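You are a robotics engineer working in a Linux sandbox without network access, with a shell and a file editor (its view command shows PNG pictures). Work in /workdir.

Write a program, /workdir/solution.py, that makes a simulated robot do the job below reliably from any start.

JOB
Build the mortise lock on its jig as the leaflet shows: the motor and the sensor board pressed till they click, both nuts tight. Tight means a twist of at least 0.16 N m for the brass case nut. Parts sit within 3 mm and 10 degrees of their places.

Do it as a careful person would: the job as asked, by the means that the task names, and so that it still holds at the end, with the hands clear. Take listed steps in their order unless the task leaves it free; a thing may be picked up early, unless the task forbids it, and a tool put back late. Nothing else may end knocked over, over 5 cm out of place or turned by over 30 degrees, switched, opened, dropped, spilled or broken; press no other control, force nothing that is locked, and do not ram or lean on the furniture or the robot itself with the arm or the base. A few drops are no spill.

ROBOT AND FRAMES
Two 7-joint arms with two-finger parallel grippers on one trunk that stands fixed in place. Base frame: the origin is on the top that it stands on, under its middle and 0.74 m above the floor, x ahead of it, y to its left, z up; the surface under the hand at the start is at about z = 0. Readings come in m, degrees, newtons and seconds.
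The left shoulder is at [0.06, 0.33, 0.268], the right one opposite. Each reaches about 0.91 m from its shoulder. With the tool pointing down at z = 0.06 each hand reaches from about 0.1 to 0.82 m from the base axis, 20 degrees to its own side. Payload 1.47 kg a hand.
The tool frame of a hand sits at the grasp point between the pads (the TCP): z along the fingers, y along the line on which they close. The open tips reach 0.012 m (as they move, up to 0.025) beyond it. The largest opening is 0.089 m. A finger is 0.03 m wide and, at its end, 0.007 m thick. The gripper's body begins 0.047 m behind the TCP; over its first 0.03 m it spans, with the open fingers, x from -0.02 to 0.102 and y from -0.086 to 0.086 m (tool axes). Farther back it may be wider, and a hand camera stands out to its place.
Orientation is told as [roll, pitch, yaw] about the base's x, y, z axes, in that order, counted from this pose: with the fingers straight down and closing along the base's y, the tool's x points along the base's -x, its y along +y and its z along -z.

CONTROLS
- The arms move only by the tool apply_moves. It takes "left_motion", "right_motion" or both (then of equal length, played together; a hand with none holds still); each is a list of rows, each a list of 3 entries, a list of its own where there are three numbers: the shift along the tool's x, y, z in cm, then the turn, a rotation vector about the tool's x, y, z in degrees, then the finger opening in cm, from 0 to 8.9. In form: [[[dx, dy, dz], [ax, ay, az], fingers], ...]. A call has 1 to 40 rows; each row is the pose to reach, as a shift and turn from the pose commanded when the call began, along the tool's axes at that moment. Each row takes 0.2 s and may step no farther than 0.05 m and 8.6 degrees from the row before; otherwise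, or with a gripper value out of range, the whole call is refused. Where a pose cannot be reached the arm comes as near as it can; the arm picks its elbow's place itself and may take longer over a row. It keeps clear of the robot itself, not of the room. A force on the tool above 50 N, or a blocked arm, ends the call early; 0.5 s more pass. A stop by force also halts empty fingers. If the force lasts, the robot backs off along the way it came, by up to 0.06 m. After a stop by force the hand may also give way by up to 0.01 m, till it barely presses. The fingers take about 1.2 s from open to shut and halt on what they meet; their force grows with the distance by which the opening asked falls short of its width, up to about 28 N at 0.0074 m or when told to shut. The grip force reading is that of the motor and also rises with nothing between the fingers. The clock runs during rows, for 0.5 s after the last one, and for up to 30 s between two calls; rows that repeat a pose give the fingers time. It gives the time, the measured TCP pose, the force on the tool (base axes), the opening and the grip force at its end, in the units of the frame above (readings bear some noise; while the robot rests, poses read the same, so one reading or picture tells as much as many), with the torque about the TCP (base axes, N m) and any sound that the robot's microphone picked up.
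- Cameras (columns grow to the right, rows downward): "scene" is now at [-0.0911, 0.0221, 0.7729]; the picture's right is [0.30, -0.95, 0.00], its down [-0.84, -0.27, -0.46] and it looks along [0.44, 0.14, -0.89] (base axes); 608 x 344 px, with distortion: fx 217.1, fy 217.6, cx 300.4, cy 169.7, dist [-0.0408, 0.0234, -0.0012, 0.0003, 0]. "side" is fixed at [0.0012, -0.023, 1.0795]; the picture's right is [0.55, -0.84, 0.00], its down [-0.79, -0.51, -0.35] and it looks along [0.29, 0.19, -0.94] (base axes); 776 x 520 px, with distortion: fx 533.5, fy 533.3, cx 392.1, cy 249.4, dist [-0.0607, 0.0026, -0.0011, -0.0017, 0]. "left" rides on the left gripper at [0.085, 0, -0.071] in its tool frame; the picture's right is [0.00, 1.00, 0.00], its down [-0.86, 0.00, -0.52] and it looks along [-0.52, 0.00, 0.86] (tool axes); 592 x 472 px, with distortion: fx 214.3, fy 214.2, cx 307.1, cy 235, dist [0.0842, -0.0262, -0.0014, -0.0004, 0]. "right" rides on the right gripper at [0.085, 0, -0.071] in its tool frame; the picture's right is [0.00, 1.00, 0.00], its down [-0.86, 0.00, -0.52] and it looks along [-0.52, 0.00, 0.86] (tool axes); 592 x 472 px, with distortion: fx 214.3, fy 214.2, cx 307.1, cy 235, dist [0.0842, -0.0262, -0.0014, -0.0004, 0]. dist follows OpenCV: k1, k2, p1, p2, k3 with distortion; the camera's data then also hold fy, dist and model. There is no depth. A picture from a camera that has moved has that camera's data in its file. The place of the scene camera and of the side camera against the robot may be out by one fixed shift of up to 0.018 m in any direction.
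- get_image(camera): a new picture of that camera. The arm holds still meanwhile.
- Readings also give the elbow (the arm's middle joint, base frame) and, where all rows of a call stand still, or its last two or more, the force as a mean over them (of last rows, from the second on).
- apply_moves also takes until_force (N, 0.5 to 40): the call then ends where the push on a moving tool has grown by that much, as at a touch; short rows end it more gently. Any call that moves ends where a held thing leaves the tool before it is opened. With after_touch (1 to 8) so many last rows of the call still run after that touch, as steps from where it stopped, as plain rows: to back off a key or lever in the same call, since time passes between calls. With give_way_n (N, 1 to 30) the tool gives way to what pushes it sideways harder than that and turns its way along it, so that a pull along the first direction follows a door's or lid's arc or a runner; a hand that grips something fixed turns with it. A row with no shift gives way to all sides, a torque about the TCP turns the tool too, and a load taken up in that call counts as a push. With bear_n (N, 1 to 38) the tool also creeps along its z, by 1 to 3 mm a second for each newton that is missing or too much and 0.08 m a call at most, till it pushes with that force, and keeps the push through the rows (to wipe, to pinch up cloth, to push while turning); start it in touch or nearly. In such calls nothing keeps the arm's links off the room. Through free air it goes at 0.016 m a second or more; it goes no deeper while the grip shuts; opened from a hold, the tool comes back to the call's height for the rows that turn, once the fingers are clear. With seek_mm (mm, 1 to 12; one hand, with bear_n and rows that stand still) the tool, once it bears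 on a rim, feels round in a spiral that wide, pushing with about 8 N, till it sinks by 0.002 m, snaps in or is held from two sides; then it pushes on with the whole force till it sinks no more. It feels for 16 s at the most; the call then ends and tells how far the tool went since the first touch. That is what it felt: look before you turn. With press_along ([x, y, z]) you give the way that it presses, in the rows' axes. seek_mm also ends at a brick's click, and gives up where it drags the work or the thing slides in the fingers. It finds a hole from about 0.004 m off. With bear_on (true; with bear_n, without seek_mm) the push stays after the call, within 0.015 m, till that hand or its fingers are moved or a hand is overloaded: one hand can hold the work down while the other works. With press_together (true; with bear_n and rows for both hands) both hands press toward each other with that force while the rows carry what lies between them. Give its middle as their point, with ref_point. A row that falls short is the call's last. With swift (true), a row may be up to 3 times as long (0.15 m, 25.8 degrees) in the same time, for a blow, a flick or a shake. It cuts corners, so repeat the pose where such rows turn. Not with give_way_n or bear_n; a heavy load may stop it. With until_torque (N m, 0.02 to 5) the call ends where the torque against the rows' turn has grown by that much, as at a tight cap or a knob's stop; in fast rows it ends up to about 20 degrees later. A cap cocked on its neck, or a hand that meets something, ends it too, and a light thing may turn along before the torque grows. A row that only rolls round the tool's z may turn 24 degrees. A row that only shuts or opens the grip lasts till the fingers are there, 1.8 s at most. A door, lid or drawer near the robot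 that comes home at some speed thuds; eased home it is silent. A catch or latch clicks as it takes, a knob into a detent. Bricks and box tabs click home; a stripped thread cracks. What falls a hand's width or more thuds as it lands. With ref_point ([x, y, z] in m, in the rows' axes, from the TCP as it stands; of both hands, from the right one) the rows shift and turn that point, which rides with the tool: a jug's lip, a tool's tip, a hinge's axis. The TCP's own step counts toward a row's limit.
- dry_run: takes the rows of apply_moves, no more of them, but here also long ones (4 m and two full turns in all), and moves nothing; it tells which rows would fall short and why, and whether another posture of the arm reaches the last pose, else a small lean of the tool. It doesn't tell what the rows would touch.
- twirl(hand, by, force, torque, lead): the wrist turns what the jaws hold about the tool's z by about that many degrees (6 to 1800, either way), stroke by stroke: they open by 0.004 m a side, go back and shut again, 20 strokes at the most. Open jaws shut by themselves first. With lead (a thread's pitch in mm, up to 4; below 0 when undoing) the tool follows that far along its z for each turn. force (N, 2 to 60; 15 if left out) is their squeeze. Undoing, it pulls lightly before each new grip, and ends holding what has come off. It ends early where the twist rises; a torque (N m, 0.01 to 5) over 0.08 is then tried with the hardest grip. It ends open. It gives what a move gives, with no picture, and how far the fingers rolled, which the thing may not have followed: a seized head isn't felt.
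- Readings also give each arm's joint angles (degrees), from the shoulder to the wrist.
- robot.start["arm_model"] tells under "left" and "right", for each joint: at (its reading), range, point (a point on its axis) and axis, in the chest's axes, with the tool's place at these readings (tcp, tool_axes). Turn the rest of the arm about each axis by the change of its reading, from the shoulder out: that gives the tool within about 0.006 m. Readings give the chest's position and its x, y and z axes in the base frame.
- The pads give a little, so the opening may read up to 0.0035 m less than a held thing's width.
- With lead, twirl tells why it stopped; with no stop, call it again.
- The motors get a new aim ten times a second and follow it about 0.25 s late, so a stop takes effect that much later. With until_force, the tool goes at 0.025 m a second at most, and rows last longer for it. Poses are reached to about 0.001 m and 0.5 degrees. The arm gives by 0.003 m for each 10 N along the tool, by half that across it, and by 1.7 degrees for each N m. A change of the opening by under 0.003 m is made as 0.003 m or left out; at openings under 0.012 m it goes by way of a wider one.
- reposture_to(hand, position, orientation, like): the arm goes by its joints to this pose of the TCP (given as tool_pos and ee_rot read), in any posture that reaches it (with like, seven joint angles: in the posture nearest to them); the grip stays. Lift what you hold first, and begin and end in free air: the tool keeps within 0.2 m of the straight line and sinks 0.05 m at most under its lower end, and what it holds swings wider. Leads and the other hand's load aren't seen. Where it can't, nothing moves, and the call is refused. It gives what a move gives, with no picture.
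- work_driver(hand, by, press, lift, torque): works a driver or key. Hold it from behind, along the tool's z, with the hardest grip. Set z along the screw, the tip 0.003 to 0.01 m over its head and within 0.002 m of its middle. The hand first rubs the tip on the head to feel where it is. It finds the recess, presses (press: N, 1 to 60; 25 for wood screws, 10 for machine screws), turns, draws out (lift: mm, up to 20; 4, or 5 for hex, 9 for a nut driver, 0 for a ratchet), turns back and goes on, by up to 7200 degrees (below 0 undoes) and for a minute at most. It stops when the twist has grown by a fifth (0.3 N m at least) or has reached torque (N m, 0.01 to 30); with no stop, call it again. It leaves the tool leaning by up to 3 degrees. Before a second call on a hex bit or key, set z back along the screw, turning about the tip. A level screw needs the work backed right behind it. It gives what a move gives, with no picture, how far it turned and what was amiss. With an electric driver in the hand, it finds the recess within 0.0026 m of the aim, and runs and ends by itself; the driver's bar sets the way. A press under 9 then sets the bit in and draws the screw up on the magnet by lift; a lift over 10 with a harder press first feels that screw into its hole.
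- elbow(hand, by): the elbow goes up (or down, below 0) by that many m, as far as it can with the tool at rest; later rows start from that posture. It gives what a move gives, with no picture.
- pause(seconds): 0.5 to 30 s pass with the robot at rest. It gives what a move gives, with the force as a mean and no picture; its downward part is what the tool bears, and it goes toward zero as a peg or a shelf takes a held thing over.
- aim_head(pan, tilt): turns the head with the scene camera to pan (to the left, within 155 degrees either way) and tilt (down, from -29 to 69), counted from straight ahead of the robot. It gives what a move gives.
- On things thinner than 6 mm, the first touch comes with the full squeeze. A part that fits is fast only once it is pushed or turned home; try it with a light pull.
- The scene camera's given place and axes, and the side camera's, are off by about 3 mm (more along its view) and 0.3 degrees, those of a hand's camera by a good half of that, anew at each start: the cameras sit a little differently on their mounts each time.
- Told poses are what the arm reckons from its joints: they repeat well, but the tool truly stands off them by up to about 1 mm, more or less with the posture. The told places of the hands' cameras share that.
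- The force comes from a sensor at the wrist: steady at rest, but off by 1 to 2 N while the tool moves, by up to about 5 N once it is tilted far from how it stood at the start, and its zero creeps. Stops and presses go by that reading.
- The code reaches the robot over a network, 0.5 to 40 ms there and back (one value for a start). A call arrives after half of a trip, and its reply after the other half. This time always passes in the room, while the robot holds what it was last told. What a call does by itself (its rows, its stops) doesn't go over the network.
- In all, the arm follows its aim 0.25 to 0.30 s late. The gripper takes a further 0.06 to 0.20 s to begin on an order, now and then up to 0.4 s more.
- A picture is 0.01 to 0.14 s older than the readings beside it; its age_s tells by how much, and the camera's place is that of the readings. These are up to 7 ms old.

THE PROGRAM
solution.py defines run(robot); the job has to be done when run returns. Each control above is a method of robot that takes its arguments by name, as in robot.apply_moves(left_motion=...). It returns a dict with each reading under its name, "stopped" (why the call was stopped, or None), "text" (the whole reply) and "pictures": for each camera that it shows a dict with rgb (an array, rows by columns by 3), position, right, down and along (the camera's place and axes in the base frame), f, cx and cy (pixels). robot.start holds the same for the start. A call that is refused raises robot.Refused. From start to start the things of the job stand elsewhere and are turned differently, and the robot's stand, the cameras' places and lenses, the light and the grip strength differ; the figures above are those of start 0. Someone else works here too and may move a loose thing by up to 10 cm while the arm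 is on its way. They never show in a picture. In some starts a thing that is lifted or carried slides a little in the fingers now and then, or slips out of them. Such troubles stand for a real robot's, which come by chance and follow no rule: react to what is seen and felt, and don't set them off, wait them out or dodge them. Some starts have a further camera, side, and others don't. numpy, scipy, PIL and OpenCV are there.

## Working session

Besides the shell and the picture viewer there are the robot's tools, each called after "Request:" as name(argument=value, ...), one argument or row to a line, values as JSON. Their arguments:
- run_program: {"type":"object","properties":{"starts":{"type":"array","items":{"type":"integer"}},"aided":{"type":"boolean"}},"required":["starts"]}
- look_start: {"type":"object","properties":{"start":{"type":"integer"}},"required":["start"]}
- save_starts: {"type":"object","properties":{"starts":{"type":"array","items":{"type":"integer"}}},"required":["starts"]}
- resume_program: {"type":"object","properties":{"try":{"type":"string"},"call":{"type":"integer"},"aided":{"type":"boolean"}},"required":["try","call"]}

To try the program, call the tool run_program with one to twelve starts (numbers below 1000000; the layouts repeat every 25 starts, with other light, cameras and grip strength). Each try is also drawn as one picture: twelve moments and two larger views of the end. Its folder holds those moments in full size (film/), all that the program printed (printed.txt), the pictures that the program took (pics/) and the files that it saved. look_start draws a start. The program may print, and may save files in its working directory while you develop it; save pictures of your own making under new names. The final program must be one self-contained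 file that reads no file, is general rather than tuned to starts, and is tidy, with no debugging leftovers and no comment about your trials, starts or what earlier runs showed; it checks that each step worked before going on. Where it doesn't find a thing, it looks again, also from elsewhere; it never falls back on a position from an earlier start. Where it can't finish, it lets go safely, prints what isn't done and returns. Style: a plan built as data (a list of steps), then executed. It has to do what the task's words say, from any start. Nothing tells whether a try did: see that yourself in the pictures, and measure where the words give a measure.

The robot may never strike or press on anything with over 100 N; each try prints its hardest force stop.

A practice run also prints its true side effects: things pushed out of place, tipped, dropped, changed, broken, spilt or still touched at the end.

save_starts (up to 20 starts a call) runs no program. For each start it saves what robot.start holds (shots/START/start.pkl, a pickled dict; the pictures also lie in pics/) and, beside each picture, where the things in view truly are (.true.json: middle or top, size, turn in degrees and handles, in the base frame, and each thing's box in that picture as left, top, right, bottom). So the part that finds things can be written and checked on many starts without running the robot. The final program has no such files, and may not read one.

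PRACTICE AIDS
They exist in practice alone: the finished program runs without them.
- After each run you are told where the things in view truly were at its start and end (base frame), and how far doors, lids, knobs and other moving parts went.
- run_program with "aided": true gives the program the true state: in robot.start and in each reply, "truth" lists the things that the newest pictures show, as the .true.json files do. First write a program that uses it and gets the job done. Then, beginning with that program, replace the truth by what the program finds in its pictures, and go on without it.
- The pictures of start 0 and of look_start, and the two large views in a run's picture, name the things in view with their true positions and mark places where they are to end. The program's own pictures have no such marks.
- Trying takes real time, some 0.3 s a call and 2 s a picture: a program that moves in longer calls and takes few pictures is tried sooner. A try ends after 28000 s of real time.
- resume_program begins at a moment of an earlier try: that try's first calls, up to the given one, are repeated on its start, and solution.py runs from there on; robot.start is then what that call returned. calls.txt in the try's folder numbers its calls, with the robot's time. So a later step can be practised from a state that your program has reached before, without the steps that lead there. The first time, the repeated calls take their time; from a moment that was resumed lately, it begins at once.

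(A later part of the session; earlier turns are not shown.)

```bash
cd /workdir && cat src/h_job.py
```

```text
# ---------------------------------------------------------------- carrying out the steps

@dataclass
class Way:
    """How a part is to be taken."""
    cost: float
    arm: Arm
    tool: np.ndarray            # the tool in the part's frame as it lies
    width: float
    opening: float
    squares: bool = False
    turn: float = 0.0           # the part's turn from how it lies to how it is seated, where it is symmetric
    stroke: np.ndarray = None   # the way that the hand then goes, where it only rakes the part


def tightness(gap):
    return np.inf if gap < 0.2 else 2.0 / min(gap, 5.0) - 0.4


class Job(Bench):
    """The steps of the plan, each tried anew until its part is found in its seat."""

    def __init__(self, robot):
        super().__init__(robot)
        self.troubles = (Setback, robot.Refused, ValueError)    # the last comes from a fit with nothing to go on
        self.step = self.part = None    # the step in hand and its part
        self.misses = []                # tool poses at which a grip has failed in this step
        self.slides = 0                 # how often its part has seemed to slide in the fingers
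        self.tight = False              # whether its part has been screwed tight

    def loose(self, name):
        return next(thing for thing in self.things if thing.name == name and thing not in self.fitted)

    def seat(self, step, turn=0.0):
        return self.jig.pose @ pose(*step.seat, turn)

    def straddle(self, part, tool, width):
        """The cost of bringing the open fingers down around a part, and the opening for it."""
        if apply(tool, hand_skin(width)[:, :3])[:, 2].min() < -1.5:
            return np.inf, width
        tools = [tool @ pose(z=-back) for back in ((2,) if tool[2, 2] < -0.99 else (2, 25, 60))]
        failed = likeness(tool, self.misses, 20)
        return min((tightness(self.room(tools, width + spare, part) - 0.5) + cost + 2 * failed, width + spare)
                   for spare, cost in ((10, 0), (5, 0.6)))

    def ways(self, step, part):
        """The ways in which the hand fits both around the part and into the lock."""
        grip, ways = step.grip, []
        for rank, tool in grip.tools() if tilt_of(part.pose) < 50 else ():
            rank += 0.3 * (apply(inv(tool), part.shape.centre)[0] < -3)
            takes, sets = [], []
            for turn in np.arange(0, 360, part.period or 15):
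                there, here = pose(z=step.drop) @ self.seat(step, turn) @ tool, part.pose @ pose(yaw=turn) @ tool
                sets.append((there, tightness(self.room([there], grip.width + 4, part)), turn))
                takes.append((here, *self.straddle(part, here, grip.width), turn))
            for arm in self.arms:
                best = [sorted((cost + arm.strain(T), *rest) for T, cost, *rest in options)[:2]
                        for options in (takes, sets)]
                for (cost, opening, turn), (more, seat_turn) in itertools.product(*best):
                    ways.append(Way(rank + cost + more, arm, pose(yaw=turn) @ tool, grip.width, opening,
                                    grip.squares, seat_turn - turn))
        return [way for way in ways if way.cost < np.inf]

    def rough_ways(self, part, phase):
        """Ways to take a part that only serve to move it or to set it upright."""
        options, ways = [], []
        for cost, tool, width in pinches(part, phase):
            strains = [(strain, arm) for arm in self.arms if (strain := arm.strain(part.pose @ tool)) < np.inf]
            if strains and self.room([part.pose @ tool @ pose(z=-2)], width + 5, part) > 0.7:
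                cost += best_rest(part, tool, width)[0]
                options += [(cost + strain, arm, tool, width) for strain, arm in strains if cost < np.inf]
        for cost, arm, tool, width in sorted(options, key=lambda option: option[0]):
            more, opening = self.straddle(part, part.pose @ tool, width)
            if more < np.inf:
                ways.append(Way(cost + more, arm, tool, width, opening))
            if len(ways) == 60:
                break
        return ways

    def rakes(self, arm, part):
        """Ways to set the end of the held bar behind a part, each with a stroke that draws it toward open mat."""
        points, others = apply(part.pose, part.shape.facets[0][::4]), self.known(part, arm.held)
        middle, bar = points.mean(0), apply(arm.hold, skin_of(arm.held.shape))
        end, random, ways = bar[bar[:, 2] > bar[:, 2].max() - 2].mean(0), np.random.default_rng(len(self.misses)), []
        snug = min(min(thing.clearance(points).min() for thing in others), 0) - 0.5
        for stroke in level(disc(0, 0, 1), 0.0):
            if min(thing.clearance(points + stroke * far).min() for thing in others for far in (15, 35, STROKE)) < snug:
                continue
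            beyond = middle + 100 * stroke
            cramped = (norm(beyond - self.jig.pose[:3, 3]) / 10
                       - min(50, *(thing.clearance(beyond[None])[0] for thing in others if thing.tall))) / 10
            for yaw, lean in zip(random.uniform(0, 360, 600), random.uniform(-42, 42, (600, 2))):
                tool = hand_pose(0, 0, 0, yaw, lean)
                tool[:3, 3] = *(middle - apply(tool, end))[:2], points[:, 2].min() + 2.5 - apply(tool, bar)[:, 2].min()
                while part.clearance(apply(tool, bar)).min() < 3.5:
                    tool[:3, 3] -= 1.5 * stroke
                if (strain := arm.strain(tool)) < np.inf and self.room([tool], arm.width, arm=arm) > 0.7:
                    tools = [raised(tool, 20), raised(tool, 40)]
                    tools += [pose(*stroke * far) @ tool for far in (0, 25, STROKE)]
                    askew = wrap(yaw - np.degrees(np.arctan2(stroke[1], stroke[0])), 90)
                    cost = (3 * tightness(self.room(tools, arm.width, part, arm) - 0.5) + cramped + strain
                            + 5 * abs(tool[:3, 2] @ stroke) + abs(askew) / 45)
                    ways.append(Way(cost, arm, inv(part.pose) @ tool, 0, 0, stroke=stroke))
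        return [way for way in ways if way.cost < np.inf]

    def choose(self, part, ways, step=None):
        """The best of the ways that its arm can follow, or None."""
        for way in sorted(ways, key=lambda way: way.cost)[:60]:
            self.take_turn(way.arm)
            here = part.pose @ way.tool
            stops = [aloft(here, 110), raised(here, 30), here, pose(z=30) @ here]
            if step:
                there = self.seat(step, way.turn) @ way.tool
                stops += [raised(there, 60), there]
            if way.arm.reaches(stops):
                trace('way', way, here, stops[-1])
                return way
        return None

    def two_looks(self, arm, tool, rise):
        """Pictures from just before a pose and from straight over it, where the hand ends."""
        near = self.lifted(arm, tool, rise)
        options = (self.lifted(arm, near @ pose(x, y)) for x, y in ((-65, 0), (-20, 50), (-20, -50)))
        far = next((T for T in options if arm.strain(T) < np.inf and arm.reaches([near, T, near])), raised(near, 50))
        return [self.look(arm, far), self.look(arm, near)]

    @staticmethod
    def descend(arm, goal):
        """Feels its way down to a pose; tells how far over it the hand has stopped."""
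        if not arm.feel(aloft(goal, arm.aim[2, 3]), raised(goal, 6), step=4):
            arm.feel(goal)
        return arm.tool[2, 3] - goal[2, 3]

    def grip(self, part, way):
        """Looks at a part closely and grips it; tells whether it lay as the way was planned for."""
        arm, leeway = way.arm, 2.8 + 1.5 * len(self.misses)
        self.draw_back(arm, 0, way.opening)
        self.misses.append(part.pose @ way.tool)
        if not part.stands:
            self.travel(arm, self.lifted(arm, part.pose @ way.tool, 20))
        elif not (self.see(part, self.two_looks(arm, part.pose @ way.tool, 30))
                  and self.room([part.pose @ way.tool @ pose(z=-2)], way.opening, part) > 0):
            self.misses.pop()
            return False
        goal = part.pose @ way.tool
        if self.descend(arm, goal) > leeway:
            raise Setback(f'the fingers met something over the {part.name}')
        arm.set_gap(0)
        trace('gripped', arm, way.width)
        if not max(way.width - 4, SHUT) < arm.opening < way.width + 2:
            raise Setback(f'the {part.name} is not rightly between the fingers')
        # The pads centre the part, and square it if it has flat sides.
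        slip = untwist(inv(goal) @ arm.tool)
        hold = inv(way.tool @ pose(slip[0], 0, slip[2], 0 if way.squares else slip[5]))
        arm.held, arm.hold, arm.width, arm.heard = part, hold, max(way.width, arm.opening), ''
        arm.hold = self.see_held(arm, [arm.picture()], [0.1, 0.1, 0, 0, 0, 1.5 if part.period else 0]).pose
        return True

    def lift(self, arm):
        """Lifts what the hand has gripped, unless it is stuck."""
        rest, name = arm.aim, arm.held.name
        if arm.feel(pose(z=8) @ rest, step=4, force=12):
            self.let_go(arm)
            raise Setback(f'the {name} is stuck')
        self.misses.pop()
        arm.go(self.lifted(arm, pose(z=30) @ rest, gap=10), step=15)

    @staticmethod
    def see_held(arm, views, prior, reach=4.0, start=None):
        """Fits the held part's pose in the tool's frame; the prior is given in the tool's axes."""
        middle, cameras = apply(arm.hold, arm.held.shape.middle) * [0, 0, 1], [inv(v.pose) @ v.tool for v in views]
        fit = fit_edges(arm.held.shape, views, lambda x: [C @ about(middle, x) @ arm.hold for C in cameras],
                        np.maximum(prior, 1e-3), reach, start=start)
        fit.pose = about(middle, fit.x) @ arm.hold
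        trace('held', arm, views[-1], fit, start)
        return fit

    def watch_hold(self, arm, views):
        """Measures the held part anew; tells whether it has slid down in the fingers."""
        shape, view, spin = arm.held.shape, views[-1], bool(arm.held.period)
        fit = self.see_held(arm, views, [0.05, 0.05, 0.05, 0, 0.2, 0.2 * spin])
        starts = [[0, 0, z, 0, pitch, 0] for z in (0, 2.5, 5, 8, 11) for pitch in (0, -7, 7)]
        slid = max((self.see_held(arm, views, [0.2, 0.1, 4, 0, 5, 0.5 * spin], 5, x) for x in starts),
                   key=lambda f: f.match)
        before, after = (view.pixels(apply(view.tool @ T, shape.facets[0])) for T in (arm.hold, slid.pose))
        sunk = (apply(slid.pose, shape.centre) - apply(arm.hold, shape.centre))[2]
        trace('slid', arm, fit, slid, norm(after - before, axis=1).mean())
        better = slid.match - fit.match > max(0.12, 27 / (slid.length + 1))
        sure = better and norm(after - before, axis=1).mean() > 2.5 and sunk > 1
        arm.hold = slid.pose if sure and self.slides < 3 else fit.pose
        return arm.hold is slid.pose

    def let_go(self, arm):
        arm.held.pose, arm.held = arm.tool @ arm.hold, None
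        arm.set_gap(arm.width + 4.5)
        arm.go(raised(arm.aim, 6), step=3)
        self.draw_back(arm, 26, arm.gap)

    def spots(self, arm):
        """Places of bare mat with room around them, the nearest to the held part first."""
        part, here = arm.held, (arm.aim @ arm.hold)[:2, 3]
        radius = norm(part.shape.points - part.shape.centre, axis=1).max()
        distances = cdist(self.table[:, :2], [arm.base, *COLUMNS.values()])
        spots = self.table[(self.table[:, 2] > radius + 14) & (distances[:, 0] < 560) & (distances.min(1) > 240), :2]
        rings = np.concatenate([disc(0, 0, r) for r in np.linspace(0, 1, 5)])
        for thing in self.known(part):
            margin = 80 if thing.tall or thing is self.part else 16
            points = (spots[:, None] + rings * (radius + margin)).reshape(-1, 2)
            spots = spots[thing.clearance(level(points, 1.0)).reshape(-1, len(rings)).min(1) > 4]
        return sorted(spots, key=lambda xy: norm(xy - here))

    def lay_outs(self, arm):
        """Poses of the held part on free spots, as upright as may be and easily taken again, each with the tool's."""
        part = arm.held
        _, rest, release = best_rest(part, inv(arm.hold), arm.width)
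        for xy in self.spots(arm)[:60:4]:
            options = []
            for turn in range(0, 360, 30):
                part.pose = pose(*xy, 0, turn) @ rest
                tool = pose(*xy, 0, turn) @ release @ inv(arm.hold)
                cost = abs(arm.wrist(tool) - arm.wrist(arm.aim)) / 90 + arm.strain(tool)
                cost += self.straddle(part, tool, arm.width)[0]
                if cost < np.inf and part is self.part and part.period:
                    cost += min((way.cost for way in self.ways(self.step, part)), default=20)
                options.append((cost, part.pose, tool))
            for cost, lying, tool in sorted(options, key=lambda option: option[0]):
                if cost < np.inf and arm.reaches([pose(z=30) @ tool, tool, raised(tool, 30)]):
                    yield lying, tool
                    break

    def vacant(self, arm, lying):
        """Tells from a picture whether the mat is still bare where the held part is to lie."""
        view, shape = self.look(arm), arm.held.shape
        cover_up(view, view.free, shape.solids, view.tool @ arm.hold, 8)
        spots = apply(lying, shape.facets[0][::10])[:, None, :2] + disc(0, 0, 10, 8)
        uv = view.pixels(level(spots.reshape(-1, 2), 0.0))[None]
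        seen = view.look_up(view.free, uv) > 0
        taken = (view.look_up(colour_image(view, 'mat'), uv)[seen] < 0.2).sum() / (seen.sum() + 20)
        trace('vacant', view, uv[seen], taken)
        return taken < 0.1

    def set_down(self, arm):
        """Lays the held part on the mat; an early touch counts as the mat once it has come at two spots."""
        part, touches = arm.held, []
        for lying, tool in self.lay_outs(arm):
            with contextlib.suppress(NoWay):
                self.travel(arm, self.lifted(arm, pose(z=30) @ tool))
                if not self.vacant(arm, lying):
                    continue
                arm.feel(pose(z=25) @ tool, pose(z=6) @ tool, step=4) or arm.feel(pose(z=-1.5) @ tool)
                early = arm.tool[2, 3] - tool[2, 3]
                trace('laid', arm, early)
                if early < 3 or any(abs(early - touch) < 1.5 for touch in touches):
                    self.let_go(arm)
                    part.lay(lying)
                    return
                touches.append(early)
                arm.go(pose(z=30) @ tool)
        raise Setback(f'there is no place for the {part.name}')

    def height(self, arm):
        """How high the held part is over the floor of the case."""
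        return (inv(self.jig.pose) @ arm.tool @ arm.hold)[2, 3]

    def lower(self, step, way):
        """Carries the held part over its seat and feels it down, a little aside each time that it catches."""
        arm, low, (x, y, _) = way.arm, step.seat[2] + step.drop, step.seat

        def tool_for(dx, dy, height):
            return upright(self.jig.pose @ pose(x + dx, y + dy, height, way.turn)) @ inv(arm.hold)

        views = self.two_looks(arm, tool_for(0, 0, low), POST_TOP + 6 - low)
        self.see_jig(views)
        if self.watch_hold(arm, views):
            print(f'The {arm.held.name} has slid in the fingers.')
            self.slides += 1
            tool = tool_for(0, 0, low)
            if (step.finish == 'screw' or norm(split(tool)[2]) > 15 or self.room([tool], arm.width + 4, arm.held) < 0.2
                    or not arm.reaches([pose(z=30) @ tool, tool])):
                raise Setback(f'the {arm.held.name} has slid too far in the fingers')
        top = max(self.height(arm), POST_TOP + 2)
        for dx, dy in ((0, 0), (0, -0.4), (0.8, 0), (-0.8, 0), (0, -1.0), (0, 0.8), (1.6, -0.3), (-1.6, -0.3)):
            stops = [tool_for(dx, dy, top)]
            if step.shy:
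                stops = [tool_for(dx, dy - 1.3, top), tool_for(dx, dy - 1.3, step.shy + 1), tool_for(dx, dy, step.shy)]
            for force in (5, 10):
                touched = arm.feel(*stops, tool_for(dx, dy, low - (0 if step.drop else 2)), force=force)
                trace('lowered', arm, step, bool(arm.reply['stopped']), untwist(inv(self.jig.pose) @ arm.tool @ arm.hold))
                if self.height(arm) < low + step.proud:
                    return
                if not touched and self.height(arm) > low + 5:
                    raise Setback(f'the {arm.side} arm does not reach down to the seat')
                stops = []
            top = max(self.height(arm) + 4, (step.shy or 0) + 4)
            arm.go(pose(z=top - self.height(arm)) @ arm.aim)
        raise Setback(f'the {arm.held.name} does not go into its seat')

    def place(self, arm, step, part):
        """Lets the part go in its seat; tells whether it is seen there."""
        self.let_go(arm)
        return self.check(arm, step, part)

    def press(self, arm, step, part):
        """Presses on the part with the shut fingers, harder and harder, until it clicks."""
        (x, y, _), yaw, _ = split(arm.aim)
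        top = hand_pose(x, y, self.seat(step)[2, 3] + part.shape.high[2] + tip_reach(0), yaw)
        self.let_go(arm)
        over = arm.aim
        arm.set_gap(0)
        for _ in range(3):
            if 'snap' not in arm.heard:
                arm.feel(raised(top, 8), step=4) or arm.feel(raised(top, -3))
                trace('note', 'press touch', arm.tool[2, 3] - top[2, 3], arm.force)
                while 'snap' not in arm.heard and arm.force[2] < 46 and arm.aim[2, 3] > top[2, 3] - 22:
                    arm.push(np.clip((48 - arm.force[2]) / 3.3, 0.5, 3))
                    if arm.reply['stopped']:
                        break
                trace('note', 'pressed', arm.tool[2, 3] - top[2, 3], arm.force, arm.heard)
                arm.go(raised(top, 6), over, step=4)
        if 'snap' not in arm.heard:
            raise Setback(f'the {part.name} does not click')
        return True

    def screw(self, arm, step, part):
        """Runs the nut down its post until it is tight; tells whether it is seen down on the cover."""
        start, turns, rolled = arm.aim, self.height(arm) - step.seat[2], 0.0
        part.pose, arm.held = self.seat(step), None
        while rolled < 360 * (turns + 5):
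            stopped = arm.twirl(1800, force=15, torque=NUT_TORQUE, lead=1.0)
            rolled += max(arm.reply['fingers rolled'], 100)
            trace('note', 'twirled', self.height(arm), rolled, stopped, arm.heard)
            if stopped:
                break
            arm.go(pose(z=arm.tool[2, 3] - start[2, 3]) @ start)
        arm.go(raised(arm.aim, 6), step=3)
        if not (stopped and 'torque asked' in stopped):
            raise Setback(f'the {part.name} does not get tight')
        self.tight = True
        return self.check(arm, step, part)

    def check(self, arm, step, part):
        """Tells from two pictures whether a part sits in its seat."""
        self.draw_back(arm, 0, max(arm.gap, 50))
        views = self.glance(arm, [arm.aim, arm.aim @ pose(x=-65)])
        seat = self.seat(step)
        others = [(thing.shape, thing.pose) for thing in (self.jig, *self.fitted)]
        fit = fit_pose(part.shape.behind(seat, others), views, seat, [1, 1, 1, 2, 2, 3 if part.period else 0], 5)
        trace('check', step, part, views, fit, untwist(inv(self.jig.pose) @ fit.pose))
        part.pose = fit.pose
        if fit.match > 0.3 and self.seated(step, part):
            return True
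        print(f'The {part.name} is not seen in its seat.')
        part.lose()
        return False

    def seated(self, step, part, proud=0.0):
        """Tells whether a part lies in its seat, or at most so much over it."""
        return any(part.alike(part.pose, pose(z=z) @ self.seat(step), 2.7, 8) for z in np.arange(0, proud + 0.1))

    def attempt(self, step, part):
        """Brings a part a stage nearer to its seat; tells whether it sits there."""
        self.unwind(self.working)
        if part.pose is None:
            self.hunt(part, self.seat(step))
            if self.seated(step, part) and (step.finish == 'place' or self.tight):
                return True
        way = self.choose(part, self.ways(step, part), step)
        if way is None:
            self.rearrange(part)
            return False
        threaded = step.finish == 'screw' and self.seated(step, part, step.proud)
        if not self.grip(part, way):
            return False
        if not threaded:
            self.lift(way.arm)
            self.lower(step, way)
        return getattr(self, step.finish)(way.arm, step, part)

    def rearrange(self, part):
        """Lays a part so that it can be taken for its seat; failing that, moves a neighbour or rakes the part out."""
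        points = apply(part.pose, part.shape.facets[0])
        gaps = {other: other.clearance(points).min() for other in self.known(part, *self.fitted)
                if other.name in [step.part for step in PLAN] and not other.stand}
        neighbours = sorted((other for other in gaps if gaps[other] < 50), key=gaps.get)
        remedies = [functools.partial(self.move, thing, 24 * (thing is part)) for thing in (part, *neighbours)]
        remedies.insert(0 if len(self.misses) % 3 == 2 else len(remedies), functools.partial(self.rake, part))
        if not any(remedy() for remedy in remedies):
            raise Setback(f'there is no way to take the {part.name}')

    def move(self, part, effort):
        """Tries to take a part and lay it on free mat; tells whether there is a way to."""
        ways, stood = [], part.stands
        for phase in [np.zeros(3), *np.random.default_rng(len(self.misses)).random((effort, 3))]:
            if sum(way.cost < 16 for way in ways) < 10:
                ways += self.rough_ways(part, phase)
        way = self.choose(part, ways)
        if way and self.grip(part, way):
            self.lift(way.arm)
            self.set_down(way.arm)
            if not (stood and part.stands):
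                part.lose()
        return way is not None

    def rake(self, part):
        """Draws a part along the mat with the bar, which then goes back; tells whether there is a way to."""
        bar, arm = self.loose('bar'), min(self.arms, key=lambda arm: arm.polar(part.pose[:3, 3])[0])
        if bar.pose is None:
            self.hunt(bar, None)
        if bar is part or not (way := self.choose(bar, [way for way in self.ways(PLAN[-1], bar) if way.arm is arm])):
            return False
        if not self.grip(bar, way):
            return True
        origin = arm.aim
        self.lift(arm)
        if way := self.choose(part, self.rakes(arm, part)):
            tool = part.pose @ way.tool
            self.misses.append(tool)
            self.travel(arm, self.lifted(arm, tool, 20))
            part.lose()
            self.descend(arm, tool)
            if arm.feel(pose(*STROKE * way.stroke) @ arm.aim, step=3, force=3):
                # A round part wedges under a leaning bar, and rolls on if that rises as it goes.
                arm.feel(pose(*20 * way.stroke[:2], 12) @ arm.aim, step=3, force=8)
            arm.go(self.lifted(arm, arm.aim, 30), step=15)
        self.travel(arm, self.lifted(arm, pose(z=30) @ origin))
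        if self.descend(arm, origin) > 3:
            raise Setback('the bar does not go back to its place')
        self.let_go(arm)
        bar.lay(bar.pose)
        return way is not None

    def recover(self):
        """Draws the working hand back into free air, and lays down what it still holds."""
        arm = self.working
        if arm.held and arm.opening < SHUT:
            arm.held.pose, arm.held.last, arm.held = None, arm.tool @ arm.hold, None
        if arm.held:
            arm.width = arm.opening
        elif arm.gap == 0:
            arm.set_gap(arm.opening + 5)
        goals = self.lifted(arm, arm.aim, 30), self.lifted(arm, pose(z=20) @ arm.aim)
        arm.go(next((goal for goal in goals if arm.reaches([goal])), arm.aim), step=8)
        if arm.held:
            self.set_down(arm)

    def build(self, step):
        """Fits the step's part; after a setback it is looked for anew."""
        part = self.loose(step.part)
        self.step, self.part, self.misses, self.slides, self.tight, trouble = step, part, [], 0, False, None
        for arm in self.arms:
            arm.shortfalls = []
        for attempt in range(1, 25):
            trace('step', self, step, attempt - 1)
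            try:
                if trouble:
                    self.recover()
                    part.lose()
                trouble = None
                if self.attempt(step, part):
                    self.fitted[part], part.pose = pose(*step.seat), self.seat(step)
                    print(f'The {part.name} is fitted, at attempt {attempt}.')
                    return
            except self.troubles as setback:
                print(f'Setback: {setback}.')
                trouble = setback
        raise Setback(trouble or f'the {part.name} does not stay in its seat')

    def withdraw(self):
        """Empties the working hand and parks it."""
        for _ in range(3):
            with contextlib.suppress(*self.troubles):
                self.recover()
                self.travel(self.working, PARKED[self.working.side])
                return


def run(robot):
    job, steps = Job(robot), list(PLAN)
    try:
        job.survey()
        while steps:
            job.build(steps[0])
            steps.pop(0)
    except job.troubles as setback:
        print(f'Stopped because {setback}. Not fitted: {", ".join(step.part for step in steps)}.')
    if job.working:
        job.withdraw()
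```

```bash
cd /workdir && cat src/e_arm.py src/f_plan.py
```

```text
# ---------------------------------------------------------------- the hands and their moves

DOWN = np.diag([-1.0, 1.0, -1.0, 1.0])
SHUT, WIDEST = 2.5, 88.0
COLUMNS = {'right': np.array([60.0, -330.0]), 'left': np.array([60.0, 330.0])}


def hand_pose(x, y, z, yaw, lean=(0.0, 0.0)):
    """A tool pose with the fingers down; at yaw 0 they close along y and the camera is toward -x."""
    return twist([x, y, z, *lean, 0.0]) @ pose(yaw=yaw) @ DOWN


def split(tool):
    """The position, yaw and lean that make up a tool pose."""
    up = -tool[:3, 2]
    axis = np.array([-up[1], up[0]])
    lean = axis / max(norm(axis), 1e-9) * np.degrees(np.arctan2(norm(axis), up[2]))
    return tool[:3, 3].copy(), yaw_of(twist([0, 0, 0, *-lean, 0]) @ tool @ DOWN), lean


def raised(tool, rise):
    """The tool drawn back along its fingers until it stands that much higher."""
    return tool @ pose(z=rise / tool[2, 2])


def aloft(tool, height):
    """The tool drawn back a little and then lifted, until it stands at least that high."""
    back = raised(tool, np.clip(height - tool[2, 3], 0, -50 * tool[2, 2]))
    return pose(z=max(height - back[2, 3], 0)) @ back


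def likeness(tool, others, span):
    """How many of some poses are about the same as a tool pose, each counted from 0 to 1."""
    return sum(max(1 - norm(untwist(inv(tool) @ T) * [1, 1, 1, 0.5, 0.5, 0.5]) / span, 0) for T in others)


def tip_reach(opening):
    """How far the fingertips reach beyond the TCP."""
    return np.sqrt(55.0 ** 2 - (opening / 2 - 9) ** 2) - 30


def skin(corners, step, margin):
    """Points on the faces of a convex solid, each with the margin that it needs."""
    return level(thinned(np.r_[corners, surface(corners, step)[:, :3]], step), margin)


@functools.cache
def skin_of(shape):
    """Points on the faces of the box around a shape."""
    return skin(box(*np.c_[shape.low, shape.high].ravel()), 6, 0)[:, :3]


# The hand's solids in the tool's axes, with a spacing and a margin; a finger's are counted from its tip's inner edge.
FINGER = ((box(-15.2, 15.2, 0, 7, -12, 0), 2.6, 0), (box(-15.2, 15.2, 0, 7, -40, -12), 5, 0),
          (box(-8, 8, 7, 14.1, -40, -7), 3.5, 0),
          (np.r_[box(-15, 15, 0, 17, -70, -38), box(-8, 8, 30, 53, -75, -61)], 6, 1))
PALM = ((np.r_[level(rounded(-21, 30, -44, 44, 15), -47), level(rounded(-25, 33, -54, 54, 15), -57),
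               level(rounded(-28, 34, -54, 54, 16), -80), level(rounded(-38, 38, -45, 45, 35), -150)], 10, 2),
        (box(-58, -30, -17, 17, -119, -81), 10, 2), (prism(disc(0, 0, 48, 12), -300, -150), 20, 5),
        (slab([(85, -97), (72, -78), (94, -66), (107, -86)], 12.5), 8, 2),
        (slab([(37, -126), (37, -114), (80, -81), (85, -91)], 5), 10, 2))
FINGER_SKIN, PALM_SKIN = (np.concatenate([skin(*solid) for solid in solids]) for solids in (FINGER, PALM))
FINGER_PIECES = [Piece(corners) for corners, _, _ in FINGER]
# Points on the hand, and how far the robot keeps each from the columns' axes.
GUARDS = np.array([[0, 30, -30, 121], [0, -30, -30, 121], [0, 30, -60, 128], [0, -30, -60, 128],
                   [0, 0, -250, 177], [85, 0, -90, 98]], float)


def finger_poses(opening):
    return [pose(yaw=side) @ pose(0, opening / 2, tip_reach(opening)) for side in (0, 180)]


def hand_skin(opening):
    fingers = [level(apply(T, FINGER_SKIN[:, :3]), FINGER_SKIN[:, 3]) for T in finger_poses(opening)]
    return np.concatenate(fingers + [PALM_SKIN])


class Setback(Exception):
    """Something didn't go as planned; the step can be tried anew."""


class NoWay(Setback):
    """A hand can't get to a pose, and hasn't set out for it."""


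class Arm:
    """One arm with its gripper and camera."""

    def __init__(self, robot, side):
        self.robot, self.side, self.base = robot, side, COLUMNS[side]
        self.home = hand_pose(*self.at(330, 0), 330, 180)
        self.mount = np.eye(4)          # the camera's measured pose against its told one
        self.calibrated = False
        self.held = self.hold = None    # the part in the fingers and its pose in the tool's frame
        self.width = 0.0                # the part's width between the pads
        self.heard = ''
        self.shortfalls = []            # poses that it has lately failed to get to
        self.read(robot.start)
        self.aim, self.gap = self.tool, WIDEST

    def read(self, reply):
        turn = np.eye(4)
        turn[:3, :3] = Rotation.from_euler('xyz', reply[f'{self.side}_ee_rot'], degrees=True).as_matrix()
        self.tool = pose(*1000 * np.array(reply[f'{self.side}_tool_pos'])) @ turn @ DOWN
        self.opening = 1000 * reply[f'{self.side}_opening']
        self.force = np.array(reply[f'{self.side}_ft_force'])
        self.joints = reply[f'{self.side}_joint angles']
        self.reply = reply
        self.heard += reply.get('heard') or ''
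        return reply

    def polar(self, point):
        """A point's distance and bearing from the arm's column."""
        offset = point[:2] - self.base
        return norm(offset), np.degrees(np.arctan2(offset[1], offset[0]))

    def wrist(self, tool):
        """A pose's yaw against its bearing; the wrist can't turn through 0."""
        return (split(tool)[1] - self.polar(tool[:3, 3])[1]) % 360

    def strain(self, tool):
        """A cost for how hard a pose is to reach."""
        distance, wrist = self.polar(tool[:3, 3])[0], self.wrist(tool)
        end, guards = min(wrist, 360 - wrist), apply(tool, GUARDS[:, :3])[:, :2]
        spare = (cdist(list(COLUMNS.values()), guards) - GUARDS[:, 3]).min()
        if distance > 800 or end < 8 or spare < -10:
            return np.inf
        joint = apply(tool, [0, 0, -270])
        stretch = np.hypot(self.polar(joint)[0] - 76, joint[2] - 268)       # from the shoulder to the wrist
        return (distance / 400 + max(45 - end, 0) / 15 + max(260 - distance, 0) * max(100 - end, 0) / 2000
                + max(12 - spare, 0) / 5 + max(self.polar(apply(tool, [0, 0, -400]))[0] - 700, 0) / 25
                + max(150 - stretch, 0) / 5 + 4 * likeness(tool, self.shortfalls, 80))

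    @property
    def span(self):
        return self.width if self.held else self.gap

    def at(self, distance, bearing):
        return self.base + distance * np.array([np.cos(np.radians(bearing)), np.sin(np.radians(bearing))])

    def route(self, start, goal, step=40.0, turn=8.0):
        """Poses from start to goal: round the column if the way is long, and within the wrist's range."""
        (p, yaw0, lean0), (q, yaw1, lean1) = split(start), split(goal)
        (r0, a0), (r1, a1) = self.polar(p), self.polar(q)
        about = 180 + (self.joints[6] * np.sign(self.base[1]) if start is self.aim else 0)
        yaw0, yaw1 = a0 + about + wrap(yaw0 - a0 - about), a1 + (yaw1 - a1) % 360
        curved = norm(q - p) > 120
        length = norm([r1 - r0, max(r0, r1) * np.radians(a1 - a0), q[2] - p[2]]) if curved else norm(q - p)
        count = int(np.ceil(max(length / step, np.hypot(yaw1 - yaw0, norm(lean1 - lean0)) / turn, 1)))
        poses = []
        for t in np.arange(1, count + 1) / count:
            point = p + (q - p) * t
            if curved:
                point[:2] = self.at(r0 + (r1 - r0) * t, a0 + (a1 - a0) * t)
            poses.append(hand_pose(*point, yaw0 + (yaw1 - yaw0) * t, lean0 + (lean1 - lean0) * t))
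        return poses

    def course(self, stops, step=40.0, turn=8.0):
        return [T for a, b in zip([self.aim] + stops, stops) for T in self.route(a, b, step, turn)]

    def rows(self, poses):
        moves = [untwist(inv(self.aim) @ T) for T in poses]
        for before, move in zip(moves, moves[1:]):
            if norm(move[3:] - before[3:]) > 180:
                move[3:] *= 1 - 360 / norm(move[3:])
        return {f'{self.side}_motion': [[(m[:3] / 10).tolist(), m[3:].tolist(), self.gap / 10] for m in moves]}

    def reaches(self, stops):
        poses = self.course(stops, 100, 30)
        answer = self.robot.dry_run(**self.rows(poses[::-1][::len(poses) // 41 + 1][::-1]))['text']
        trace('dry', self.side, answer)
        return 'short' not in answer

    def play(self, poses, **guard):
        """Runs through the poses and tells whether a guard ended the move."""
        for first in range(0, len(poses), 40):
            batch = poses[first:first + 40]
            stopped = self.read(self.robot.apply_moves(**self.rows(batch), **guard))['stopped']
            miss = untwist(inv(batch[-1]) @ self.tool)
            off = norm(miss[:3]) > 5 or norm(miss[3:]) > 3
            if guard and stopped:
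                self.aim = min(self.course(batch, 0.25), key=lambda T: norm((T - self.tool)[:3, 3]))
            else:
                self.aim = self.tool if stopped or off else batch[-1] @ twist(0.3 * miss)
            trace('play', self, len(batch), guard, stopped, miss)
            if self.held and not max(self.width - 4, SHUT) < self.opening < self.width + 4:
                raise Setback(f'the {self.held.name} slipped in the fingers')
            if guard and stopped:
                return True
            if off:
                self.shortfalls.append(batch[-1])
            if stopped or (off and not guard):
                raise Setback(f'the {self.side} arm did not get through: {stopped}')
        return False

    def go(self, *stops, step=40.0):
        poses = self.course(list(stops), step)
        self.play(poses + poses[-1:])

    def feel(self, *stops, step=1.5, force=4.0):
        """Creeps along the stops and tells whether something was touched on the way."""
        return self.play(self.course(list(stops), step), until_force=force)

    def push(self, depth):
        """Aims deeper into what the hand touches, so that the arm's spring presses on it, and eases any side load."""
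        goal = pose(*self.force[:2] / 8, -depth) @ self.aim
        poses = self.course([goal], 1.5)
        stopped = self.read(self.robot.apply_moves(**self.rows(poses + poses[-1:])))['stopped']
        self.aim = self.tool if stopped else goal
        trace('play', self, len(poses), 'push', stopped, untwist(inv(goal) @ self.tool))

    def set_gap(self, gap):
        gap = min(gap, WIDEST)
        if gap != self.gap:
            self.gap = gap
            self.read(self.robot.apply_moves(**self.rows([self.aim])))

    def twirl(self, by, **how):
        """Turns what is between the fingers, which end open; tells why that stopped, if it did."""
        stopped = self.read(self.robot.twirl(hand=self.side, by=by, **how))['stopped']
        self.aim, self.gap = self.tool, self.opening
        return stopped

    def lift_elbow(self):
        self.read(self.robot.elbow(hand=self.side, by=0.3))

    @property
    def wound_up(self):
        """Tells whether the upper arm or the wrist has turned over, which costs much of the arm's range."""
        return max(abs(self.joints[2]), abs(self.joints[4])) > 90 or self.joints[5] < 0

    def reposture(self):
        """Goes home by the joints, into the plain posture."""
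        turn = Rotation.from_matrix((self.home @ DOWN)[:3, :3]).as_euler('xyz', degrees=True)
        self.read(self.robot.reposture_to(hand=self.side, position=(self.home[:3, 3] / 1000).tolist(),
                                          orientation=turn.tolist(), like=[0, 0, 0, 120, 0, 75, 0]))
        self.aim = self.tool
        trace('note', 'repostured', self.joints, self.reply['stopped'])

    def picture(self):
        view = View(self.robot.get_image(camera=self.side)['pictures'][self.side])
        view.arm, view.tool, view.pose = self, self.tool, view.told @ self.mount
        view.free[int(view.centre[1] + 0.73 * view.focal[1]):] = 0
        for finger in finger_poses(self.width if self.held else self.opening):
            cover_up(view, view.free, FINGER_PIECES, self.tool @ finger, 1 if self.calibrated else 5)
        trace('picture', view)
        return view


# ---------------------------------------------------------------- the plan

@dataclass
class Grip:
    """A family of ways to hold a part, in the part's frame; the first of each list is the best."""
    width: float
    tips: tuple                 # heights of the fingertips
    shifts: tuple = (0,)        # places along the fingers' width
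    turns: tuple = (90,)        # 90 closes along the part's x, 0 along its y
    centre: tuple = (0, 0)
    squares: bool = True        # whether the pads turn the part square to themselves

    def tools(self):
        """Each tool pose with a cost for its rank."""
        ranked = itertools.product(enumerate(self.tips), enumerate(self.shifts), enumerate(self.turns), (0, 180))
        for (i, tips), (j, shift), (k, turn), flip in ranked:
            place = pose(*self.centre, 0, turn) @ pose(shift, 0, tips + tip_reach(self.width), flip)
            yield 0.5 * i + 0.15 * j + 0.15 * k, place @ DOWN


def pinch(points, shift, tips):
    """Where pads of a given place and depth meet some points: cost, middle and width; None if they can't hold."""
    depth = np.minimum(tips - points[:, 2], 15.2 - np.abs(points[:, 0] - shift))
    if depth.max() < 2:
        return None
    sides = points[depth > -1, 1].min(), points[depth > -1, 1].max()
    width = sides[1] - sides[0]
    for least in (2, 0.5):
        spots = [(depth >= least) & (np.abs(points[:, 1] - side) < 0.5) for side in sides]
        if spots[0].any() and spots[1].any() and 6 < width < WIDEST - 12:
            askew = cdist(*(points[spot][:, ::2] for spot in spots)).min()
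            bite = min(depth[spot].max() for spot in spots)
            lever = norm(np.mean([points[spot, ::2].mean(0) for spot in spots], 0))
            # Pads that barely meet the part, or don't face each other across it, may only turn it.
            doubt = 8 + askew / 3 if least < 2 or askew > 1.5 + 0.1 * width else 0
            return 0.3 * max(6 - bite, 0) + lever / 15 + width / 40 + doubt, np.mean(sides), width
    return None


def pinches(part, phase):
    """Grips on a part as it lies: cost, tool pose in the part's frame, and width; the phase shifts their grid."""
    shape, found = part.shape, []
    turns, leans, shifts = (np.arange(*grid) + grid[2] * share
                            for grid, share in zip(((0, 180, 15), (0, 360, 15), (-40, 41, 5)), phase))
    axes = [(pose(yaw=turn), 0.5 * bool(part.period and turn % 90)) for turn in turns]
    for (axis, skew), lean in itertools.product(axes + [(twist([0, 0, 0, 90, 0, 0]), 0)], leans):
        frame = pose(*shape.centre) @ axis @ twist([0, 0, 0, 0, lean, 0])
        ahead, aside, down, height = (part.pose @ frame)[2] * [1, 1, -1, 1]
        if down < 0.35 or abs(aside) > 0.55:
            continue
        points = apply(inv(frame), shape.facets[0])
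        awkward = skew + np.degrees(np.arccos(min(down, 1))) / 25 + 3 * abs(aside)
        for shift in shifts:
            top = points[np.abs(points[:, 0] - shift) < 13, 2].min(initial=99)
            table = (height + shift * ahead - 15.2 * abs(ahead) - 0.4) / down
            for tips in {min(top + bite, table) for bite in (3.4, 6.5, 13, 22)}:
                if hold := pinch(points, shift, tips):
                    cost, middle, width = hold
                    tool = frame @ pose(shift, middle, tips - tip_reach(width))
                    found += [(cost + awkward, tool @ pose(yaw=flip), width) for flip in (0, 180)]
    return found


def best_rest(part, tool, width):
    """The most upright rest that a hand with this grip can bring a part to: cost, rest, and pose for letting go."""
    shape, tips = part.shape, np.arange(-48, 49, 12)
    poses = shape.rests[:, None] @ np.array([tool @ twist([0, 0, 0, 0, tip, 0]) @ inv(tool) for tip in tips])
    poses[..., :3, 3] = -poses[..., :3, :3] @ shape.centre
    poses[..., 2, 3] = -(poses[..., 2, :3] @ shape.points.T).min(2)
    # A part that is let go tipped settles on its rest, as long as its centre sinks all the way there.
    heights, settles = poses[..., 2, :3] @ shape.centre + poses[..., 2, 3], np.tile(tips == 0, (len(poses), 1))
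    for side in (1, -1):
        rising = np.logical_and.accumulate(np.diff(heights[:, 4::side]) > 0.05, axis=1)
        settles[:, 4 + side::side][:, :3] = rising[:, 1:]
    tools, hand = (poses @ tool)[..., 2, :], hand_skin(width + 5)
    leans = np.degrees(np.arccos(np.clip(-tools[..., 2], -1, 1)))
    fit, drops = settles & (leans < 66), np.full(leans.shape, np.inf)
    drops[fit] = np.maximum((2 * hand[:, 3] - tools[fit, :3] @ hand[:, :3].T).max(1) - tools[fit, 3], 0)
    costs = np.where(drops < 4, part.rest_tilts[:, None] / 10 + leans / 25 + drops / 2 + np.abs(tips) / 15, np.inf)
    best = np.unravel_index(costs.argmin(), costs.shape)
    return costs[best], shape.rests[best[0]], pose(z=min(drops[best], 4)) @ poses[best]


@dataclass
class Step:
    """One part and its seat in the jig's frame."""
    part: str
    seat: tuple
    grip: Grip
    drop: float = 0.0           # how far over its seat it is let go, where the fingers can't follow
    shy: float = None           # down to this height it keeps a little off the faceplate
    finish: str = 'place'       # place, press or screw
    proud: float = 2.3          # how far over its seat it may come to rest before that


ROUND = (0, 3, -3, 6, -6)
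HUB = Grip(13.8, (11,), ROUND, squares=False)
SLEEVE = Grip(12.9, (10, 13), ROUND, squares=False)
NUT = Grip(23.6, (12.5,), squares=False)
NUT_TORQUE = 0.24               # N m; half as much again as the job asks for
STROKE = 60.0                   # how far a part is raked at a time

PLAN = [
    Step('spring', (-70, -28.3, 0), Grip(10.8, (2.2,), (4, 6)), drop=3.6),
    Step('latch bolt', (-70, 17.2, 0), Grip(24, (6,), (14, 12)), shy=15),
    Step('dead bolt', (4, 4.05, 0), Grip(33.8, (6,), (27.5, 25)), shy=19.2),
    Step('follower', (*RING, 0), Grip(24.4, (7, 12.5), (3, 0, 6), (0, 15, -15), squares=False)),
    Step('brass tumbler', (4, -5, 4), Grip(21.6, (-1.2,), (-14.5, -12)), drop=1.6),
    Step('blue tumbler', (4, -5, 8), Grip(21.6, (-1.2,), (-14.5,)), drop=1.6),
    Step('copper tumbler', (4, -5, 12), Grip(25.9, (-1.2,), (-14,), centre=(-2.15, 0)), drop=1.6),
    Step('sensor board', (46, 40.5, 0), Grip(25.2, (7.8,), (-7.9,), centre=(0.3, 0)), shy=14, finish='press', proud=3),
    Step('motor', (79, -7.8, 0), Grip(20, (6.5,), (-12, -14, -10)), finish='press', proud=3),
    Step('black gear', (*SMALL_PIN, 0), HUB, proud=5),
    Step('white gear', (*LARGE_PIN, 0), HUB, proud=5),
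    Step('sleeve', (*POSTS[0], 0), SLEEVE, proud=5),
    Step('sleeve', (*POSTS[1], 0), SLEEVE, proud=5),
    Step('cover', (0, 0, 4.3), Grip(25.5, (20.3,), (0, 3, -3), centre=(4, -1)), shy=18),
    Step('nut', (*POSTS[0], 22.8), NUT, finish='screw', proud=8.5),
    Step('nut', (*POSTS[1], 22.8), NUT, finish='screw', proud=8.5),
    Step('bar', (*RING, 0), Grip(8, (48,)), proud=10),
]


def inventory():
    """All that is searched for."""
    on_tray = ('white', 'mat')
    return ([Thing('jig', levels=(-5,), foot=FLOOR), Thing('tray', 180, (6,)), Thing('cover'),
             Thing('large carton', 180, (4, 102), ground=(), tall=True),
             Thing('small carton', 180, (4, 81), ground=(), tall=True),
             Thing('leaflet', 360, (4,), tall=True)]
            + [Thing(f'{metal} tumbler', 360, (2,), 16, on_tray, 'pedestal') for metal in ('brass', 'blue', 'copper')]
            + [Thing('bar', 90, (42,), 8, on_tray, 'socket', roll=180), Thing('spring', 180, (6,), roll=7.5),
               Thing('latch bolt', 360, (6,)), Thing('dead bolt', 360, (6,)), Thing('follower', 360, (14,)),
               Thing('sensor board'), Thing('motor'), Thing('black gear', 0), Thing('white gear', 0),
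               Thing('sleeve', 0, roll=180), Thing('sleeve', 0, roll=180), Thing('nut', 0), Thing('nut', 0)])


# Where each hand looks over the table from: distance and bearing from its column, and yaw against the bearing.
STATIONS = {
    'right': ((330, 65, 180), (440, 55, 270), (440, 27, 270), (440, 2, 270), (400, 0, 180), (240, 10, 180),
              (250, 48, 180)),
    'left': ((250, 70, 180), (430, 55, 180), (440, 33, 90), (490, 14, 30), (410, -38, 90), (440, -15, 180),
             (440, 11, 180), (240, 35, 180), (230, -5, 180), (240, -45, 180)),
}
LOOKOUTS = (220.0, 205.0, 250.0)
PARKED = {'left': hand_pose(200, 620, 300, -115), 'right': hand_pose(330, -400, 250, 165)}
```

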